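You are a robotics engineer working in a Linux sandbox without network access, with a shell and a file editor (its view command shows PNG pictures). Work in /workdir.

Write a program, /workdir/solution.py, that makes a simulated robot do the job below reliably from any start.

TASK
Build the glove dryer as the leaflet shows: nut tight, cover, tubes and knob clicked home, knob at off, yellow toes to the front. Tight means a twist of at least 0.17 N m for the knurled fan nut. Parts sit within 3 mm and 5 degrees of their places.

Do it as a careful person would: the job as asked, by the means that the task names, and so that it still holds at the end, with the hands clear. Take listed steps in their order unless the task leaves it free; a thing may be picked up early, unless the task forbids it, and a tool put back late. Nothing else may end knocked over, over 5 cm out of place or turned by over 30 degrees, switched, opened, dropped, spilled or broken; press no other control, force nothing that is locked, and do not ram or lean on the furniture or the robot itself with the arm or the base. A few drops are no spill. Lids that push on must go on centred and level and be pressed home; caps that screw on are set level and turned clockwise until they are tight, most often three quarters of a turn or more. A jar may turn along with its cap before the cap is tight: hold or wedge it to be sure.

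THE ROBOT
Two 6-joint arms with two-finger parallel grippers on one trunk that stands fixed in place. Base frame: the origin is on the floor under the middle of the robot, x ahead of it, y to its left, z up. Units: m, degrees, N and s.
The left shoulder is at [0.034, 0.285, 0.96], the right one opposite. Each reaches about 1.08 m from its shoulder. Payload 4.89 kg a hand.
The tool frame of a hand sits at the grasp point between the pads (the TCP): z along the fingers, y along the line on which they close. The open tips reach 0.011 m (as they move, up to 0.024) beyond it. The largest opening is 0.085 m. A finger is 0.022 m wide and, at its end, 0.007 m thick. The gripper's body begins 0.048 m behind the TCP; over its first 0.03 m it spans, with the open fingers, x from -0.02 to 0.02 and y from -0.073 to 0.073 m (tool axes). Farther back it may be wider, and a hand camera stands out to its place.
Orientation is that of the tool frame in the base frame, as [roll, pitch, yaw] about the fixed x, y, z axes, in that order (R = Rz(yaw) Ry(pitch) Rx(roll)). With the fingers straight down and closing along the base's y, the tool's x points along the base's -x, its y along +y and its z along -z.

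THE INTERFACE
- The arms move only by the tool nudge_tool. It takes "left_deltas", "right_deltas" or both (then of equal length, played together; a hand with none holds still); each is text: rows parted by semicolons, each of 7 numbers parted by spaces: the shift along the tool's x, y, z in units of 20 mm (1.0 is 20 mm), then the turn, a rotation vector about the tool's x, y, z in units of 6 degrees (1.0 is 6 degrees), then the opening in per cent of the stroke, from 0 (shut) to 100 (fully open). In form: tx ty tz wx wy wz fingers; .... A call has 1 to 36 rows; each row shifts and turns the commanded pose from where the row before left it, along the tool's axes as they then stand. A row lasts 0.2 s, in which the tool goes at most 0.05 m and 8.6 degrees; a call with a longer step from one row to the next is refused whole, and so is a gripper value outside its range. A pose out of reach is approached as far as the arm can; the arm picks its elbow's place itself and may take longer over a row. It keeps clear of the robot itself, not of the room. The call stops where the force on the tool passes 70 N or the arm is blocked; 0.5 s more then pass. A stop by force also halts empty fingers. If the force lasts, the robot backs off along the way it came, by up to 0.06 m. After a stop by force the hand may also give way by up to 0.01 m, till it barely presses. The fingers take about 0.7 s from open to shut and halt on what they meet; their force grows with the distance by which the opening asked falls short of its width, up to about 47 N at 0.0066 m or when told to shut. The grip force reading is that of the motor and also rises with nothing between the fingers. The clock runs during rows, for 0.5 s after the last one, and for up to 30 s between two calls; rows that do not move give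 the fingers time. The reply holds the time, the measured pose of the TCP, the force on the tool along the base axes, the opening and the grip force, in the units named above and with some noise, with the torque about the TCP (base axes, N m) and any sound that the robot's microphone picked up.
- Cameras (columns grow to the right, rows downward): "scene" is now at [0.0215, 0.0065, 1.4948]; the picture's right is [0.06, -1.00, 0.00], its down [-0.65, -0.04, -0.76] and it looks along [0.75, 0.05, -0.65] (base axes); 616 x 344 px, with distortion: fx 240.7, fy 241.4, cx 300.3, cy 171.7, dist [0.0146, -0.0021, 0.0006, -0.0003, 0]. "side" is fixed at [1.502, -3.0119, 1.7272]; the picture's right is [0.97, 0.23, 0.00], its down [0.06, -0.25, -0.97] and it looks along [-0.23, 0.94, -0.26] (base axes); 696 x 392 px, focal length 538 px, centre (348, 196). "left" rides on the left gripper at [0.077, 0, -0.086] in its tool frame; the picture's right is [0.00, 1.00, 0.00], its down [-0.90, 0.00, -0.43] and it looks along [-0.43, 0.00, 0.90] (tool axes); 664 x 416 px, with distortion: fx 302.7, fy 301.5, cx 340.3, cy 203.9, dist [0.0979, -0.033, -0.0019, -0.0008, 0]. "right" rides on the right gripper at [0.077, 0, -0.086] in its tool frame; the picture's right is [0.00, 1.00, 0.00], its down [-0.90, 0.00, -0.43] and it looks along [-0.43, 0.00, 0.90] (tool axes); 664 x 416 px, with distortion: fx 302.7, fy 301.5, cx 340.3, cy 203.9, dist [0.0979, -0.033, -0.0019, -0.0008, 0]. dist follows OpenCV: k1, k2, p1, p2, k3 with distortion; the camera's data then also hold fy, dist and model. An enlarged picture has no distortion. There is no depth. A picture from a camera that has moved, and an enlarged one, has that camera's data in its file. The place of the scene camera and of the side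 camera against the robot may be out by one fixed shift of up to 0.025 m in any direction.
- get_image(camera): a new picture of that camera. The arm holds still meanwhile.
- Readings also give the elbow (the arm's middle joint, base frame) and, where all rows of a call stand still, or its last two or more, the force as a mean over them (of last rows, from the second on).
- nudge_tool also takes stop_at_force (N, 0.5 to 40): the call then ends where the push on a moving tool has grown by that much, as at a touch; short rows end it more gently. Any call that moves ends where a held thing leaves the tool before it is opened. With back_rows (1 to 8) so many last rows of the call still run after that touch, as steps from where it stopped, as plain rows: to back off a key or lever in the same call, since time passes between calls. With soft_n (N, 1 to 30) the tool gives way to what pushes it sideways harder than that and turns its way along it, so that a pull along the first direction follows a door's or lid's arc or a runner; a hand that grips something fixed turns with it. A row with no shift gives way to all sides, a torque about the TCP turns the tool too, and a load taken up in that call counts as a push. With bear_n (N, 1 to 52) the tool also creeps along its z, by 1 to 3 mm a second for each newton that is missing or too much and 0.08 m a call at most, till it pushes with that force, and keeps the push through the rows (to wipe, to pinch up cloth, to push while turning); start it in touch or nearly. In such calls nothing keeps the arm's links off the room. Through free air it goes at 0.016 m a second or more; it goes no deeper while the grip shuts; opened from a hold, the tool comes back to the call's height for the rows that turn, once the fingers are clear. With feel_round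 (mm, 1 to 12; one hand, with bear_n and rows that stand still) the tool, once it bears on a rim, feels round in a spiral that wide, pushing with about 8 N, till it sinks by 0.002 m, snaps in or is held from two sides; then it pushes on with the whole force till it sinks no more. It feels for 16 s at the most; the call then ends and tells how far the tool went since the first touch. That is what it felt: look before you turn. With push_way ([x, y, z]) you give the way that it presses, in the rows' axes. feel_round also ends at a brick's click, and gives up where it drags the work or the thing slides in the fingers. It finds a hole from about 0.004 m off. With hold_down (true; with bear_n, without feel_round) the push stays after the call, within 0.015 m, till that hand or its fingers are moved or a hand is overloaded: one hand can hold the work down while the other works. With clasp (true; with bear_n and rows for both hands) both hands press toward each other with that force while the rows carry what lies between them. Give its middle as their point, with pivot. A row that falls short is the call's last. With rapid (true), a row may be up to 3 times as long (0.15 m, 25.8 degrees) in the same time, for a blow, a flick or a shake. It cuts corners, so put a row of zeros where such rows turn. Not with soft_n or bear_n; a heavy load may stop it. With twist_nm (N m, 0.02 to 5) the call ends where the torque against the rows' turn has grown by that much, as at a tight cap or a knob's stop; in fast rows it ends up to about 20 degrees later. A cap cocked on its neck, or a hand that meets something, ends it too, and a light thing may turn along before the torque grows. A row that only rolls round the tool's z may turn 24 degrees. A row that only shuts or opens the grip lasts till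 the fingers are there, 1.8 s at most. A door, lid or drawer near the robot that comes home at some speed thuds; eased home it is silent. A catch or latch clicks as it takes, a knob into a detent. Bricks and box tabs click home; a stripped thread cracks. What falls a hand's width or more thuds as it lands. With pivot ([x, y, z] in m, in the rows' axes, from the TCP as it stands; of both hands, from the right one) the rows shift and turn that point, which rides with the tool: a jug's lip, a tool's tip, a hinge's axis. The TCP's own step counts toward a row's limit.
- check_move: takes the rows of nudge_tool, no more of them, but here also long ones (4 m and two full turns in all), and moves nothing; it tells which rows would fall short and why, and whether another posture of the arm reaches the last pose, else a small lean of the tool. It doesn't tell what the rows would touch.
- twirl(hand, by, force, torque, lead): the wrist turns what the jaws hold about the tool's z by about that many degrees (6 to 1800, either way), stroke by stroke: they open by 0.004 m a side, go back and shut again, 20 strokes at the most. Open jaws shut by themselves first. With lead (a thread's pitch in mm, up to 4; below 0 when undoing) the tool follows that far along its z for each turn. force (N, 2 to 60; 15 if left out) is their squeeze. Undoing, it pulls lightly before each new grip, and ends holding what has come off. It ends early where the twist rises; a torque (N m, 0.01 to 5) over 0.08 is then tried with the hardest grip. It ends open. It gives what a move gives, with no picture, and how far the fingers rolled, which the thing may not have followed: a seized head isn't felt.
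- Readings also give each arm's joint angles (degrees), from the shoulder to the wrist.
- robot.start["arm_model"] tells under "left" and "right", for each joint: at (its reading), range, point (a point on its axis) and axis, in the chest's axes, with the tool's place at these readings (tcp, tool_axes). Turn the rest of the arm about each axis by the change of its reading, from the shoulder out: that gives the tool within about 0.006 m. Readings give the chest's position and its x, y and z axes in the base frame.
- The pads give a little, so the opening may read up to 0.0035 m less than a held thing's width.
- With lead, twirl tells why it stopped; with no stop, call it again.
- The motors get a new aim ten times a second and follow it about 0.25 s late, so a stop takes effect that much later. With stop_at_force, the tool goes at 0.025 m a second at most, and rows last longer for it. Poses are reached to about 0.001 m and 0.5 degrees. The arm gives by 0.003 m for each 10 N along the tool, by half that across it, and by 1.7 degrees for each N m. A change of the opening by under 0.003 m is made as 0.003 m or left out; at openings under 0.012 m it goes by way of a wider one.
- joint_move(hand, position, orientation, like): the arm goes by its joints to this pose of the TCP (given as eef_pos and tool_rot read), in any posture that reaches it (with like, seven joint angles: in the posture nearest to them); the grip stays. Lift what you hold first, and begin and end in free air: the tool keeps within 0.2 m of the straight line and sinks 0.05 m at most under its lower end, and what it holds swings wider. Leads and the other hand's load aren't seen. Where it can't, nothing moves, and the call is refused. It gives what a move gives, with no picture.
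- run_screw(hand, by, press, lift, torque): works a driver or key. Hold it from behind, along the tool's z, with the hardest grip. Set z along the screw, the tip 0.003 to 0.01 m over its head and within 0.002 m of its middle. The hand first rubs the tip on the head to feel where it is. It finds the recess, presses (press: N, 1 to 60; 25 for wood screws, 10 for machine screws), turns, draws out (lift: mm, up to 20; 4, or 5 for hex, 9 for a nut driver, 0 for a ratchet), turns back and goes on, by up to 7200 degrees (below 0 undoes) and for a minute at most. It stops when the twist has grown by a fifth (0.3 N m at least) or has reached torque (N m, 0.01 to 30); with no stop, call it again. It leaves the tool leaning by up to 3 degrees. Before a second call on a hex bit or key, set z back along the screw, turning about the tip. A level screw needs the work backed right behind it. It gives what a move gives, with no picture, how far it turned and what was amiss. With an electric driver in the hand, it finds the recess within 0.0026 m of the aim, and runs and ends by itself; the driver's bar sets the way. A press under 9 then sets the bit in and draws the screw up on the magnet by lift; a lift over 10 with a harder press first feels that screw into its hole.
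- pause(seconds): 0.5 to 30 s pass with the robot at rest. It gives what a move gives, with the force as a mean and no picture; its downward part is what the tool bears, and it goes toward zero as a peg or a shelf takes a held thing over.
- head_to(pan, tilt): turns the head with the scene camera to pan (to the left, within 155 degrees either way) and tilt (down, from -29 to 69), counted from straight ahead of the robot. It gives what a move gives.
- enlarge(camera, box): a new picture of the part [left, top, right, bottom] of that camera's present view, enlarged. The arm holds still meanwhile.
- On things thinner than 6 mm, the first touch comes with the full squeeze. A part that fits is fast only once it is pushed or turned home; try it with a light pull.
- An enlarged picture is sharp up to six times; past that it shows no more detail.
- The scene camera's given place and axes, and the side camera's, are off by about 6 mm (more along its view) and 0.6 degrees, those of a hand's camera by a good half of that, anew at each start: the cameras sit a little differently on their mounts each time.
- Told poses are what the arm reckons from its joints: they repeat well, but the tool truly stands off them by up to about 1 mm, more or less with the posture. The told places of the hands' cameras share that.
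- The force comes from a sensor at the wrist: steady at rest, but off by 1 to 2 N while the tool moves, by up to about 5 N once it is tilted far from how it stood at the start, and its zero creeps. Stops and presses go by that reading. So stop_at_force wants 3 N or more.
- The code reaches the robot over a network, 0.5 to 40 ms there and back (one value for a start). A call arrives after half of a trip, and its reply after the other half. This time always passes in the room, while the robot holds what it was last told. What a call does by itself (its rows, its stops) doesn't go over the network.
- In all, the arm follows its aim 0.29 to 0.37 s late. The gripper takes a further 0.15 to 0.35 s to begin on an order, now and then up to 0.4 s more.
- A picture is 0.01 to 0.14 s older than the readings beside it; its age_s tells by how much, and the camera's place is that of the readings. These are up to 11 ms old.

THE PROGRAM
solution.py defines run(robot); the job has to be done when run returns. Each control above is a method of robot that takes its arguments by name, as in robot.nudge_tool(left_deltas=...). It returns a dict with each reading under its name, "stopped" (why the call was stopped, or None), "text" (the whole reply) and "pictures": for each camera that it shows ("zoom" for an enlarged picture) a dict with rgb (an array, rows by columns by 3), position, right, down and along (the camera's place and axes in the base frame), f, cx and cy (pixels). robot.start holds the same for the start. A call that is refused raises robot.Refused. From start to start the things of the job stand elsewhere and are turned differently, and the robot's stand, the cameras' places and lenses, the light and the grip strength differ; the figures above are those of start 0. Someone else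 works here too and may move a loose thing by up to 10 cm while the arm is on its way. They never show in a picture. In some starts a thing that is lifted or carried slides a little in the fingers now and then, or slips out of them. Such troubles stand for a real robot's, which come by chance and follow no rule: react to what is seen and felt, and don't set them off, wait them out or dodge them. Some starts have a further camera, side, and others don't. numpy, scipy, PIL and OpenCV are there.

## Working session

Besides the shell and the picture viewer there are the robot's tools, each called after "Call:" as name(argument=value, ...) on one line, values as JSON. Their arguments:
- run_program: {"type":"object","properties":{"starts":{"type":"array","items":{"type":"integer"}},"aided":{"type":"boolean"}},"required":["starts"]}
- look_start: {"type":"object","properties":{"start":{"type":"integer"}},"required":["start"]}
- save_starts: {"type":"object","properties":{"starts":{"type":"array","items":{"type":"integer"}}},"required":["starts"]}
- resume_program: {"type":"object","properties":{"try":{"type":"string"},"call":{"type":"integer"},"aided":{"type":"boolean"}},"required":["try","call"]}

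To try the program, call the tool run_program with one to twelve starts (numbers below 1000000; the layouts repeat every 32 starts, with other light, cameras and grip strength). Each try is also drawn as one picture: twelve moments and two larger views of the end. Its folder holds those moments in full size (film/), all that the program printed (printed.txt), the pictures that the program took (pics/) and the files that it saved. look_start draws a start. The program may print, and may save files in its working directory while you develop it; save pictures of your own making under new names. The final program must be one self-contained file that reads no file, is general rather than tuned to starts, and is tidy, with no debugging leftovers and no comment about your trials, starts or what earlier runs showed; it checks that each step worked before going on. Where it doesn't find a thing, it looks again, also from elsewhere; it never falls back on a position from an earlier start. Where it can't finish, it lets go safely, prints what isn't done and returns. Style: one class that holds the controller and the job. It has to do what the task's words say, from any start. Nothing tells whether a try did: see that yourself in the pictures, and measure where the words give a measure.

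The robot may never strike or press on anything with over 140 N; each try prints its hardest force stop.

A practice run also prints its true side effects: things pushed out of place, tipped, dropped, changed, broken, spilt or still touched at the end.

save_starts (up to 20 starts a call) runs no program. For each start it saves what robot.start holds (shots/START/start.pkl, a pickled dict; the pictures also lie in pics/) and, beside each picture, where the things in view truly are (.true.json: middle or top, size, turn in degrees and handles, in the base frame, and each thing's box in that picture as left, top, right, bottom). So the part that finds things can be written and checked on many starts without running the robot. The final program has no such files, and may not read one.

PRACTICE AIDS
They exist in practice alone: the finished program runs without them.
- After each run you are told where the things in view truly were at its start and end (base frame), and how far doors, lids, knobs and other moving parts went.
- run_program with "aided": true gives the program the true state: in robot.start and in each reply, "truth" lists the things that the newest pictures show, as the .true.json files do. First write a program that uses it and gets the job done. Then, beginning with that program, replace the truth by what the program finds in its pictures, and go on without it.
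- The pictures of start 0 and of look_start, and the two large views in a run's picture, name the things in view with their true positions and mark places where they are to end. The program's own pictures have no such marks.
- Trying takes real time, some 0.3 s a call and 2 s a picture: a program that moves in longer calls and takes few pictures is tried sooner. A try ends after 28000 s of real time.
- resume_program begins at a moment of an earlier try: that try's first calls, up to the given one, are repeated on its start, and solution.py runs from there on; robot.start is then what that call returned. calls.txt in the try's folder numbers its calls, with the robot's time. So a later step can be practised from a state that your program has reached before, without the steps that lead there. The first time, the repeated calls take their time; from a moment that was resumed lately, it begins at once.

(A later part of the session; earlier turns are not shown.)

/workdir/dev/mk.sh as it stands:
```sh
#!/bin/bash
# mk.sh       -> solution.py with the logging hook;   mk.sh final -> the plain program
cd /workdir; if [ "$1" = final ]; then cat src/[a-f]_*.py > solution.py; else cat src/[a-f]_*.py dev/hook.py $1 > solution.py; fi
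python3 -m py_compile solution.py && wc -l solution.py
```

Call:
run_program(starts=[1315,1317,1318,1320,1324,1327,1328,1332,1336,1337], aided=true)

```text
start 1315: the program ran to its end; ended at 1006 s after 528 calls; force stops 0; side effects: none; picture: runs/024_start1315/film.png
truly, at the start (base frame, m): glove dryer base middle [0.87, -0.175, 0.787], turned -90.0 degrees; fan middle [0.665, 0.092, 0.749], turned -61.0 degrees; air filter middle [0.786, 0.43, 0.759], turned 17.0 degrees; scent cartridge middle [0.723, -0.173, 0.76], turned -60.0 degrees; seal collar middle [0.662, 0.232, 0.746], turned 124.0 degrees; boot nozzle middle [0.724, 0.351, 0.77], turned -95.0 degrees; seal collar middle [0.819, 0.056, 0.746], turned 4.0 degrees; boot nozzle middle [0.864, -0.42, 0.77], turned 73.0 degrees; seal collar middle [0.755, 0.243, 0.746], turned -114.0 degrees; glove nozzle middle [0.744, 0.06, 0.781], turned -117.0 degrees; seal collar middle [0.859, 0.164, 0.746], turned -37.0 degrees; glove nozzle middle [0.698, -0.36, 0.781], turned 160.0 degrees; knurled fan nut middle [0.671, -0.023, 0.745], turned -166.0 degrees; fan cover middle [0.669, -0.275, 0.77], turned 168.0 degrees; timer knob middle [0.665, -0.175, 0.748], turned 11.0 degrees; long air tube middle [0.959, 0.341, 0.758], turned -135.0 degrees
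truly, at the end (base frame, m): glove dryer base middle [0.869, -0.175, 0.787], turned -90.0 degrees; fan middle [0.87, -0.175, 0.814], turned -60.0 degrees; air filter middle [0.87, -0.176, 0.82], turned -104.0 degrees; scent cartridge middle [0.942, -0.175, 0.821], turned -90.0 degrees; seal collar middle [0.924, -0.081, 0.807], turned -14.0 degrees; boot nozzle middle [0.91, -0.271, 0.963], turned -91.0 degrees; seal collar middle [0.924, -0.271, 0.807], turned 49.0 degrees; boot nozzle middle [0.91, -0.081, 0.963], turned -90.0 degrees; seal collar middle [0.818, -0.066, 0.807], turned -147.0 degrees; glove nozzle middle [0.817, -0.286, 0.915], turned -90.0 degrees; seal collar middle [0.818, -0.285, 0.807], turned 99.0 degrees; glove nozzle middle [0.818, -0.066, 0.915], turned -90.0 degrees; knurled fan nut middle [0.869, -0.175, 0.828], turned -175.0 degrees; fan cover middle [0.869, -0.175, 0.832], turned -177.0 degrees; timer knob middle [0.801, -0.175, 0.809], turned -91.0 degrees; long air tube middle [0.924, -0.08, 0.883], turned 165.0 degrees
t=513 trying again, as the collar slipped out of the fingers
t=998 the glove dryer is built

start 1317: the program ran to its end; ended at 1112 s after 568 calls; force stops 0; side effects: none; picture: runs/024_start1317/film.png
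truly, at the start (base frame, m): glove dryer base middle [0.892, -0.157, 0.787], turned -93.0 degrees; fan middle [0.994, 0.052, 0.749], turned 65.0 degrees; air filter middle [0.717, 0.269, 0.759], turned -19.0 degrees; scent cartridge middle [0.83, 0.044, 0.76], turned 25.0 degrees; seal collar middle [0.632, 0.39, 0.746], turned -108.0 degrees; boot nozzle middle [0.722, 0.139, 0.77], turned 51.0 degrees; seal collar middle [0.834, 0.111, 0.746], turned -97.0 degrees; boot nozzle middle [0.697, -0.181, 0.77], turned 58.0 degrees; seal collar middle [1.012, 0.161, 0.746], turned 16.0 degrees; glove nozzle middle [0.879, 0.395, 0.781], turned 124.0 degrees; seal collar middle [0.909, 0.052, 0.746], turned 80.0 degrees; glove nozzle middle [0.78, -0.411, 0.781], turned 168.0 degrees; knurled fan nut middle [0.674, -0.002, 0.745], turned 103.0 degrees; fan cover middle [0.712, -0.327, 0.77], turned 166.0 degrees; timer knob middle [0.662, -0.104, 0.748], turned -39.0 degrees; long air tube middle [0.863, 0.303, 0.81], turned -179.0 degrees
truly, at the end (base frame, m): glove dryer base middle [0.891, -0.157, 0.787], turned -93.0 degrees; fan middle [0.892, -0.158, 0.814], turned 77.0 degrees; air filter middle [0.891, -0.158, 0.82], turned -52.0 degrees; scent cartridge middle [0.965, -0.161, 0.821], turned 88.0 degrees; seal collar middle [0.942, -0.255, 0.807], turned -126.0 degrees; boot nozzle middle [0.935, -0.064, 0.963], turned -93.0 degrees; seal collar middle [0.95, -0.065, 0.807], turned -115.0 degrees; boot nozzle middle [0.926, -0.254, 0.963], turned -93.0 degrees; seal collar middle [0.835, -0.265, 0.807], turned -18.0 degrees; glove nozzle middle [0.835, -0.265, 0.915], turned -93.0 degrees; seal collar middle [0.843, -0.045, 0.807], turned 138.0 degrees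; glove nozzle middle [0.844, -0.045, 0.915], turned -92.0 degrees; knurled fan nut middle [0.891, -0.157, 0.828], turned 75.0 degrees; fan cover middle [0.891, -0.157, 0.832], turned 179.0 degrees; timer knob middle [0.823, -0.154, 0.809], turned -95.0 degrees; long air tube middle [0.95, -0.065, 0.883], turned 148.0 degrees
t=639 trying again, as the collar slipped out of the fingers
t=1103 the glove dryer is built

start 1318: the program ran to its end; ended at 1030 s after 502 calls; force stops 0; side effects: none; picture: runs/024_start1318/film.png
truly, at the start (base frame, m): glove dryer base middle [0.887, -0.176, 0.787], turned 74.0 degrees; fan middle [0.66, 0.034, 0.749], turned -130.0 degrees; air filter middle [0.745, 0.413, 0.759], turned -6.0 degrees; scent cartridge middle [0.713, -0.251, 0.76], turned 22.0 degrees; seal collar middle [0.651, 0.279, 0.746], turned -99.0 degrees; boot nozzle middle [1.006, 0.42, 0.77], turned -155.0 degrees; seal collar middle [0.879, 0.128, 0.746], turned 1.0 degrees; boot nozzle middle [0.891, -0.448, 0.77], turned 164.0 degrees; seal collar middle [0.679, 0.19, 0.746], turned -147.0 degrees; glove nozzle middle [0.684, 0.111, 0.781], turned 94.0 degrees; seal collar middle [1.0, 0.181, 0.746], turned -84.0 degrees; glove nozzle middle [0.693, -0.445, 0.781], turned -59.0 degrees; knurled fan nut middle [0.71, -0.038, 0.745], turned -178.0 degrees; fan cover middle [0.69, -0.325, 0.77], turned -111.0 degrees; timer knob middle [0.718, -0.18, 0.748], turned -85.0 degrees; long air tube middle [0.867, 0.343, 0.758], turned -108.0 degrees
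truly, at the end (base frame, m): glove dryer base middle [0.886, -0.177, 0.787], turned 75.0 degrees; fan middle [0.886, -0.177, 0.814], turned -145.0 degrees; air filter middle [0.886, -0.177, 0.82], turned -66.0 degrees; scent cartridge middle [0.816, -0.158, 0.821], turned 75.0 degrees; seal collar middle [0.965, -0.084, 0.807], turned -128.0 degrees; boot nozzle middle [0.822, -0.257, 0.963], turned 75.0 degrees; seal collar middle [0.808, -0.253, 0.807], turned -45.0 degrees; boot nozzle middle [0.872, -0.074, 0.963], turned 75.0 degrees; seal collar middle [0.858, -0.07, 0.807], turned -165.0 degrees; glove nozzle middle [0.907, -0.296, 0.915], turned 75.0 degrees; seal collar middle [0.907, -0.297, 0.807], turned -80.0 degrees; glove nozzle middle [0.964, -0.084, 0.915], turned 75.0 degrees; knurled fan nut middle [0.886, -0.177, 0.828], turned 173.0 degrees; fan cover middle [0.886, -0.177, 0.832], turned -96.0 degrees; long air tube middle [0.808, -0.254, 0.883], turned 106.0 degrees; long air tube middle [0.858, -0.071, 0.883], turned -176.0 degrees
t=1030 the glove dryer is built

start 1320: the program ran to its end; ended at 1077 s after 563 calls; force stops 0; side effects: none; picture: runs/024_start1320/film.png
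truly, at the start (base frame, m): glove dryer base middle [0.866, -0.182, 0.787], turned 92.0 degrees; fan middle [0.783, 0.207, 0.749], turned -2.0 degrees; air filter middle [0.704, 0.414, 0.759], turned -141.0 degrees; scent cartridge middle [0.669, -0.015, 0.76], turned -43.0 degrees; seal collar middle [0.692, 0.331, 0.746], turned 1.0 degrees; boot nozzle middle [0.8, 0.386, 0.77], turned -81.0 degrees; seal collar middle [0.8, 0.084, 0.746], turned 91.0 degrees; boot nozzle middle [0.695, -0.179, 0.77], turned 4.0 degrees; seal collar middle [0.657, 0.239, 0.746], turned -39.0 degrees; glove nozzle middle [0.996, 0.154, 0.781], turned -99.0 degrees; seal collar middle [0.855, 0.287, 0.746], turned -96.0 degrees; glove nozzle middle [0.9, -0.429, 0.781], turned -132.0 degrees; knurled fan nut middle [0.728, -0.003, 0.745], turned -180.0 degrees; fan cover middle [0.68, -0.318, 0.77], turned -70.0 degrees; timer knob middle [0.671, -0.078, 0.748], turned -24.0 degrees; long air tube middle [0.957, 0.367, 0.758], turned -173.0 degrees
truly, at the end (base frame, m): glove dryer base middle [0.866, -0.182, 0.787], turned 92.0 degrees; fan middle [0.865, -0.183, 0.814], turned -32.0 degrees; air filter middle [0.865, -0.183, 0.82], turned 175.0 degrees; scent cartridge middle [0.793, -0.184, 0.821], turned -88.0 degrees; seal collar middle [0.814, -0.279, 0.807], turned -29.0 degrees; boot nozzle middle [0.828, -0.278, 0.963], turned 91.0 degrees; seal collar middle [0.915, -0.071, 0.807], turned -61.0 degrees; boot nozzle middle [0.823, -0.089, 0.963], turned 91.0 degrees; seal collar middle [0.808, -0.089, 0.807], turned -75.0 degrees; glove nozzle middle [0.921, -0.291, 0.915], turned 92.0 degrees; seal collar middle [0.922, -0.291, 0.807], turned -125.0 degrees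; glove nozzle middle [0.914, -0.071, 0.915], turned -88.0 degrees; knurled fan nut middle [0.866, -0.182, 0.828], turned 172.0 degrees; fan cover middle [0.866, -0.182, 0.832], turned -69.0 degrees; timer knob middle [0.933, -0.18, 0.809], turned 92.0 degrees; long air tube middle [0.813, -0.279, 0.883], turned 152.0 degrees
t=431 trying again, as the collar slipped out of the fingers
t=1068 the glove dryer is built

start 1324: the program ran to its end; ended at 1052 s after 527 calls; force stops 0; side effects: none; picture: runs/024_start1324/film.png
truly, at the start (base frame, m): glove dryer base middle [0.895, -0.173, 0.787], turned -90.0 degrees; fan middle [0.701, 0.037, 0.749], turned 162.0 degrees; air filter middle [0.696, 0.119, 0.759], turned -92.0 degrees; scent cartridge middle [0.739, -0.32, 0.76], turned -4.0 degrees; seal collar middle [0.704, 0.315, 0.746], turned 0.0 degrees; boot nozzle middle [0.889, 0.405, 0.77], turned -102.0 degrees; seal collar middle [0.779, 0.13, 0.746], turned -126.0 degrees; boot nozzle middle [0.91, -0.391, 0.77], turned -161.0 degrees; seal collar middle [0.675, 0.413, 0.746], turned 0.0 degrees; glove nozzle middle [0.78, 0.367, 0.781], turned -20.0 degrees; seal collar middle [0.856, 0.122, 0.746], turned -171.0 degrees; glove nozzle middle [0.697, -0.422, 0.781], turned -96.0 degrees; knurled fan nut middle [0.808, 0.035, 0.745], turned 176.0 degrees; fan cover middle [0.719, -0.256, 0.77], turned -84.0 degrees; timer knob middle [0.696, -0.081, 0.748], turned 59.0 degrees; long air tube middle [0.882, 0.312, 0.81], turned -158.0 degrees
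truly, at the end (base frame, m): glove dryer base middle [0.895, -0.173, 0.787], turned -90.0 degrees; fan middle [0.895, -0.173, 0.814], turned 116.0 degrees; air filter middle [0.895, -0.173, 0.82], turned -107.0 degrees; scent cartridge middle [0.968, -0.173, 0.821], turned -90.0 degrees; seal collar middle [0.843, -0.064, 0.807], turned -29.0 degrees; boot nozzle middle [0.935, -0.268, 0.963], turned -90.0 degrees; seal collar middle [0.95, -0.077, 0.807], turned -142.0 degrees; boot nozzle middle [0.935, -0.078, 0.963], turned -90.0 degrees; seal collar middle [0.843, -0.284, 0.807], turned -59.0 degrees; glove nozzle middle [0.844, -0.282, 0.915], turned 90.0 degrees; seal collar middle [0.95, -0.268, 0.807], turned -151.0 degrees; glove nozzle middle [0.843, -0.064, 0.915], turned 90.0 degrees; knurled fan nut middle [0.895, -0.173, 0.828], turned 119.0 degrees; fan cover middle [0.895, -0.173, 0.832], turned -84.0 degrees; timer knob middle [0.827, -0.173, 0.809], turned -90.0 degrees; long air tube middle [0.95, -0.268, 0.883], turned 160.0 degrees
t=1052 the glove dryer is built

start 1327: the program ran to its end; ended at 1137 s after 566 calls; force stops 0; side effects: none; picture: runs/024_start1327/film.png
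truly, at the start (base frame, m): glove dryer base middle [0.88, -0.178, 0.787], turned -91.0 degrees; fan middle [0.653, 0.301, 0.749], turned -108.0 degrees; air filter middle [0.953, 0.403, 0.759], turned -155.0 degrees; scent cartridge middle [0.66, -0.165, 0.76], turned -67.0 degrees; seal collar middle [0.724, 0.279, 0.746], turned 101.0 degrees; boot nozzle middle [0.809, 0.387, 0.77], turned -45.0 degrees; seal collar middle [0.731, 0.143, 0.746], turned 124.0 degrees; boot nozzle middle [0.669, -0.432, 0.77], turned -144.0 degrees; seal collar middle [0.679, 0.38, 0.746], turned -12.0 degrees; glove nozzle middle [1.009, 0.135, 0.781], turned 173.0 degrees; seal collar middle [0.866, 0.134, 0.746], turned -1.0 degrees; glove nozzle middle [0.866, -0.429, 0.781], turned 129.0 degrees; knurled fan nut middle [0.759, 0.013, 0.745], turned -130.0 degrees; fan cover middle [0.707, -0.297, 0.77], turned -162.0 degrees; timer knob middle [0.666, -0.1, 0.748], turned -30.0 degrees; long air tube middle [1.016, 0.264, 0.758], turned 34.0 degrees
truly, at the end (base frame, m): glove dryer base middle [0.88, -0.178, 0.787], turned -91.0 degrees; fan middle [0.879, -0.178, 0.814], turned -132.0 degrees; air filter middle [0.879, -0.177, 0.82], turned 130.0 degrees; scent cartridge middle [0.953, -0.179, 0.821], turned -92.0 degrees; seal collar middle [0.831, -0.067, 0.807], turned 88.0 degrees; boot nozzle middle [0.917, -0.274, 0.963], turned -91.0 degrees; seal collar middle [0.937, -0.084, 0.807], turned 127.0 degrees; boot nozzle middle [0.921, -0.084, 0.963], turned -91.0 degrees; seal collar middle [0.825, -0.287, 0.807], turned 63.0 degrees; glove nozzle middle [0.825, -0.286, 0.915], turned 89.0 degrees; seal collar middle [0.933, -0.274, 0.807], turned 12.0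 degrees; glove nozzle middle [0.83, -0.067, 0.915], turned -92.0 degrees; knurled fan nut middle [0.88, -0.178, 0.828], turned -111.0 degrees; fan cover middle [0.88, -0.178, 0.832], turned -148.0 degrees; timer knob middle [0.812, -0.176, 0.809], turned -91.0 degrees; long air tube middle [0.933, -0.274, 0.883], turned -1.0 degrees
t=904 trying again, as the glove nozzle is not where it was seen
t=1128 the glove dryer is built

start 1328: the program ran to its end; ended at 1038 s after 514 calls; force stops 0; side effects: none; picture: runs/024_start1328/film.png
truly, at the start (base frame, m): glove dryer base middle [0.898, -0.163, 0.787], turned -91.0 degrees; fan middle [0.894, 0.228, 0.749], turned -139.0 degrees; air filter middle [0.724, 0.178, 0.759], turned -63.0 degrees; scent cartridge middle [0.728, -0.169, 0.76], turned -102.0 degrees; seal collar middle [0.784, 0.262, 0.746], turned -79.0 degrees; boot nozzle middle [1.066, 0.428, 0.77], turned -150.0 degrees; seal collar middle [0.699, 0.273, 0.746], turned 141.0 degrees; boot nozzle middle [0.837, -0.423, 0.77], turned -123.0 degrees; seal collar middle [0.715, 0.404, 0.746], turned 31.0 degrees; glove nozzle middle [0.978, 0.219, 0.781], turned -158.0 degrees; seal collar middle [0.651, 0.055, 0.746], turned -6.0 degrees; glove nozzle middle [0.707, -0.401, 0.781], turned -156.0 degrees; knurled fan nut middle [0.765, 0.047, 0.745], turned 176.0 degrees; fan cover middle [0.712, -0.247, 0.77], turned -176.0 degrees; timer knob middle [0.749, -0.007, 0.748], turned -53.0 degrees; long air tube middle [0.878, 0.342, 0.758], turned 96.0 degrees
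truly, at the end (base frame, m): glove dryer base middle [0.897, -0.163, 0.787], turned -91.0 degrees; fan middle [0.896, -0.162, 0.814], turned -111.0 degrees; air filter middle [0.897, -0.163, 0.82], turned -79.0 degrees; scent cartridge middle [0.969, -0.164, 0.821], turned -91.0 degrees; seal collar middle [0.846, -0.053, 0.807], turned -92.0 degrees; boot nozzle middle [0.936, -0.258, 0.963], turned -91.0 degrees; seal collar middle [0.951, -0.258, 0.807], turned 96.0 degrees; boot nozzle middle [0.937, -0.068, 0.963], turned -91.0 degrees; seal collar middle [0.844, -0.272, 0.807], turned -45.0 degrees; glove nozzle middle [0.844, -0.272, 0.915], turned -92.0 degrees; seal collar middle [0.953, -0.069, 0.807], turned -23.0 degrees; glove nozzle middle [0.846, -0.052, 0.915], turned -92.0 degrees; knurled fan nut middle [0.897, -0.163, 0.828], turned 177.0 degrees; fan cover middle [0.897, -0.163, 0.832], turned -161.0 degrees; timer knob middle [0.829, -0.162, 0.809], turned -90.0 degrees; long air tube middle [0.951, -0.258, 0.883], turned 168.0 degrees
t=1038 the glove dryer is built

start 1332: the program ran to its end; ended at 1058 s after 577 calls; force stops 0; side effects: none; picture: runs/024_start1332/film.png
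truly, at the start (base frame, m): glove dryer base middle [0.871, -0.089, 0.787], turned -94.0 degrees; fan middle [0.819, 0.257, 0.749], turned -93.0 degrees; air filter middle [0.778, 0.353, 0.759], turned 96.0 degrees; scent cartridge middle [0.68, -0.076, 0.76], turned -150.0 degrees; seal collar middle [0.689, 0.419, 0.746], turned 18.0 degrees; boot nozzle middle [0.743, 0.519, 0.77], turned -119.0 degrees; seal collar middle [0.97, 0.512, 0.746], turned -128.0 degrees; boot nozzle middle [0.841, -0.345, 0.77], turned 69.0 degrees; seal collar middle [1.057, 0.257, 0.746], turned -2.0 degrees; glove nozzle middle [0.912, 0.125, 0.781], turned 13.0 degrees; seal collar middle [0.688, 0.306, 0.746], turned -77.0 degrees; glove nozzle middle [0.713, -0.3, 0.781], turned -134.0 degrees; knurled fan nut middle [0.756, 0.159, 0.745], turned 82.0 degrees; fan cover middle [0.681, -0.197, 0.77], turned -179.0 degrees; timer knob middle [0.807, 0.134, 0.748], turned -72.0 degrees; long air tube middle [1.001, 0.335, 0.81], turned 166.0 degrees
truly, at the end (base frame, m): glove dryer base middle [0.871, -0.089, 0.787], turned -94.0 degrees; fan middle [0.872, -0.089, 0.814], turned 10.0 degrees; air filter middle [0.872, -0.089, 0.82], turned 92.0 degrees; scent cartridge middle [0.944, -0.093, 0.821], turned -94.0 degrees; seal collar middle [0.92, -0.187, 0.807], turned -40.0 degrees; boot nozzle middle [0.917, 0.004, 0.963], turned -94.0 degrees; seal collar middle [0.827, 0.024, 0.807], turned 170.0 degrees; boot nozzle middle [0.905, -0.187, 0.963], turned -93.0 degrees; seal collar middle [0.812, -0.196, 0.807], turned -26.0 degrees; glove nozzle middle [0.827, 0.024, 0.915], turned -94.0 degrees; seal collar middle [0.932, 0.003, 0.807], turned -124.0 degrees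; glove nozzle middle [0.813, -0.196, 0.915], turned -94.0 degrees; knurled fan nut middle [0.871, -0.089, 0.828], turned 64.0 degrees; fan cover middle [0.871, -0.089, 0.832], turned 178.0 degrees; timer knob middle [0.804, -0.085, 0.809], turned -92.0 degrees; long air tube middle [0.932, 0.003, 0.883], turned 148.0 degrees
t=421 trying again, as the knob is not where it was seen
t=536 trying again, as the collar slipped out of the fingers
t=1057 the glove dryer is built

start 1336: the program ran to its end; ended at 1182 s after 617 calls; force stops 0; side effects: none; picture: runs/024_start1336/film.png
truly, at the start (base frame, m): glove dryer base middle [0.895, -0.158, 0.787], turned -87.0 degrees; fan middle [1.025, 0.155, 0.749], turned -22.0 degrees; air filter middle [0.847, 0.288, 0.759], turned -61.0 degrees; scent cartridge middle [0.727, -0.167, 0.76], turned -175.0 degrees; seal collar middle [0.673, 0.274, 0.746], turned -28.0 degrees; boot nozzle middle [0.814, 0.378, 0.77], turned 109.0 degrees; seal collar middle [0.696, 0.392, 0.746], turned 152.0 degrees; boot nozzle middle [0.828, -0.42, 0.77], turned -172.0 degrees; seal collar middle [0.713, 0.053, 0.746], turned -149.0 degrees; glove nozzle middle [0.81, 0.145, 0.781], turned 71.0 degrees; seal collar middle [0.705, 0.165, 0.746], turned 14.0 degrees; glove nozzle middle [0.737, -0.452, 0.781], turned -131.0 degrees; knurled fan nut middle [0.834, 0.062, 0.745], turned 163.0 degrees; fan cover middle [0.695, -0.249, 0.77], turned -73.0 degrees; timer knob middle [0.731, -0.09, 0.748], turned -47.0 degrees; long air tube middle [1.0, 0.264, 0.758], turned -32.0 degrees
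truly, at the end (base frame, m): glove dryer base middle [0.894, -0.158, 0.787], turned -87.0 degrees; fan middle [0.893, -0.157, 0.814], turned -34.0 degrees; air filter middle [0.894, -0.157, 0.82], turned -148.0 degrees; scent cartridge middle [0.967, -0.154, 0.821], turned -86.0 degrees; seal collar middle [0.848, -0.271, 0.807], turned -72.0 degrees; boot nozzle middle [0.939, -0.25, 0.963], turned -87.0 degrees; seal collar middle [0.836, -0.05, 0.807], turned 109.0 degrees; boot nozzle middle [0.929, -0.061, 0.963], turned -88.0 degrees; seal collar middle [0.943, -0.059, 0.807], turned 58.0 degrees; glove nozzle middle [0.849, -0.27, 0.915], turned -85.0 degrees; seal collar middle [0.954, -0.25, 0.807], turned -12.0 degrees; glove nozzle middle [0.835, -0.051, 0.915], turned -86.0 degrees; knurled fan nut middle [0.894, -0.158, 0.828], turned -88.0 degrees; fan cover middle [0.894, -0.158, 0.832], turned -72.0 degrees; timer knob middle [0.826, -0.162, 0.809], turned -86.0 degrees; long air tube middle [0.954, -0.249, 0.883], turned 168.0 degrees
t=974 trying again, as the boot nozzle is not where it was seen
t=1029 trying again, as the boot nozzle slipped out of the fingers
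t=1182 the glove dryer is built

start 1337: the program ran to its end; ended at 1110 s after 560 calls; force stops 0; side effects: none; picture: runs/024_start1337/film.png
truly, at the start (base frame, m): glove dryer base middle [0.918, -0.185, 0.787], turned -85.0 degrees; fan middle [0.745, 0.278, 0.749], turned 154.0 degrees; air filter middle [0.682, 0.442, 0.759], turned 87.0 degrees; scent cartridge middle [0.646, -0.164, 0.76], turned -134.0 degrees; seal collar middle [0.629, 0.347, 0.746], turned -72.0 degrees; boot nozzle middle [0.982, 0.382, 0.77], turned 27.0 degrees; seal collar middle [0.819, 0.373, 0.746], turned 1.0 degrees; boot nozzle middle [0.843, -0.439, 0.77], turned -16.0 degrees; seal collar middle [0.755, 0.176, 0.746], turned 26.0 degrees; glove nozzle middle [0.817, 0.287, 0.781], turned -97.0 degrees; seal collar middle [0.824, 0.067, 0.746], turned 178.0 degrees; glove nozzle middle [0.682, -0.404, 0.781], turned 175.0 degrees; knurled fan nut middle [0.676, -0.019, 0.745], turned 105.0 degrees; fan cover middle [0.725, -0.264, 0.77], turned -124.0 degrees; timer knob middle [0.723, -0.148, 0.748], turned -22.0 degrees; long air tube middle [1.024, 0.226, 0.81], turned 158.0 degrees
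truly, at the end (base frame, m): glove dryer base middle [0.917, -0.185, 0.787], turned -85.0 degrees; fan middle [0.916, -0.185, 0.814], turned 114.0 degrees; air filter middle [0.917, -0.186, 0.82], turned 33.0 degrees; scent cartridge middle [0.99, -0.178, 0.821], turned -85.0 degrees; seal collar middle [0.963, -0.086, 0.807], turned -94.0 degrees; boot nozzle middle [0.965, -0.276, 0.963], turned -85.0 degrees; seal collar middle [0.855, -0.081, 0.807], turned 21.0 degrees; boot nozzle middle [0.948, -0.086, 0.963], turned -85.0 degrees; seal collar middle [0.981, -0.274, 0.807], turned 1.0 degrees; glove nozzle middle [0.854, -0.079, 0.915], turned 96.0 degrees; seal collar middle [0.876, -0.299, 0.807], turned 153.0 degrees; glove nozzle middle [0.876, -0.299, 0.915], turned 94.0 degrees; knurled fan nut middle [0.917, -0.185, 0.828], turned 87.0 degrees; fan cover middle [0.917, -0.185, 0.832], turned -119.0 degrees; timer knob middle [0.849, -0.191, 0.809], turned -85.0 degrees; long air tube middle [0.98, -0.274, 0.883], turned 134.0 degrees
t=1101 the glove dryer is built
```

```bash
cd /workdir && dev/mk.sh final && cmp solution.py dev/final_022.py && echo SAME; grep -n -i -E "truth|pickle|open\(|hook|np\.save|imwrite|start 0|run 0|trial" solution.py | head; wc -l solution.py; python3 -m py_compile solution.py && echo OK; ls
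```

```text
2112 solution.py
SAME
2112 solution.py
OK
__pycache__
dev
old
pics
runs
shots
solution.py
src
start0
```

```bash
cd /workdir; sed -n 1,80p solution.py
```

```text
"""Builds the glove dryer as its leaflet shows.

The hand cameras survey the table, and meshes of the parts are fitted to the pictures. Each part is then
picked with a planned grip, measured in the fingers, lowered into its place by feel, seated, and checked.
"""
import functools
import itertools
from types import SimpleNamespace as Record

import cv2
import numpy as np
from scipy.spatial.transform import Rotation

MM = 0.001
HANDS = ("left", "right")


# --------------------------------------------------------------------------------------
# Poses: 4 x 4 matrices, angles in degrees. Most functions also take stacks of them.
# --------------------------------------------------------------------------------------

def shift(x=0.0, y=0.0, z=0.0):
    x, y, z = np.broadcast_arrays(x, y, z)
    pose = np.tile(np.eye(4), x.shape + (1, 1))
    pose[..., :3, 3] = np.stack([x, y, z], -1)
    return pose


def turn(axis, degrees):
    angle = np.radians(degrees)
    i, j = {"x": (1, 2), "y": (2, 0), "z": (0, 1)}[axis]
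    pose = np.tile(np.eye(4), np.shape(angle) + (1, 1))
    pose[..., i, i] = pose[..., j, j] = np.cos(angle)
    pose[..., j, i] = np.sin(angle)
    pose[..., i, j] = -np.sin(angle)
    return pose


def twist(values):
    """The pose with this shift (m) and rotation vector (degrees)."""
    pose = shift(*values[:3])
    pose[:3, :3] = Rotation.from_rotvec(values[3:6], degrees=True).as_matrix()
    return pose


def untwist(pose):
    return np.r_[pose[:3, 3], Rotation.from_matrix(pose[:3, :3]).as_rotvec(degrees=True)]


def inverse(pose):
    return np.linalg.inv(pose)


def apply(pose, points):
    """The points (n x 3) moved by a pose, or by each pose of a stack."""
    return np.asarray(points) @ np.swapaxes(pose[..., :3, :3], -1, -2) + pose[..., None, :3, 3]


def norm(vectors):
    return np.linalg.norm(vectors, axis=-1)


def unit(vectors):
    return vectors / np.maximum(norm(vectors), 1e-12)[..., None]


def dot(first, second):
    return (first * second).sum(-1)


def wrap(degrees, period=360.0):
    return (degrees + period / 2) % period - period / 2


def heading(vector):
    return np.degrees(np.arctan2(vector[..., 1], vector[..., 0]))


def lean(pose):
    """The angle between a pose's z axis and the vertical."""
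```

```bash
cd /workdir
ls runs | sed 's/.*start//' | sort -n | uniq | tr '\n' ' '; df -h /workdir | tail -1; free -m
```

```text
0 1 2 6 29 34 66 98 128 129 130 131 132 133 134 135 136 137 138 139 140 141 142 143 144 145 146 147 149 150 151 154 155 157 159 162 164 168 169 170 171 173 177 180 181 184 185 187 188 190 191 192 193 194 195 196 197 198 203 206 209 211 220 221 224 1281 1287 1289 1291 1298 1299 1302 1303 1306 1309 1315 1317 1318 1320 1324 1327 1328 1332 1336 1337 /dev/vda        252G   13G   70G  15% /
               total        used        free      shared  buff/cache   available
Mem:            3984         404        3272          13         600        3579
Swap:              0           0           0
```

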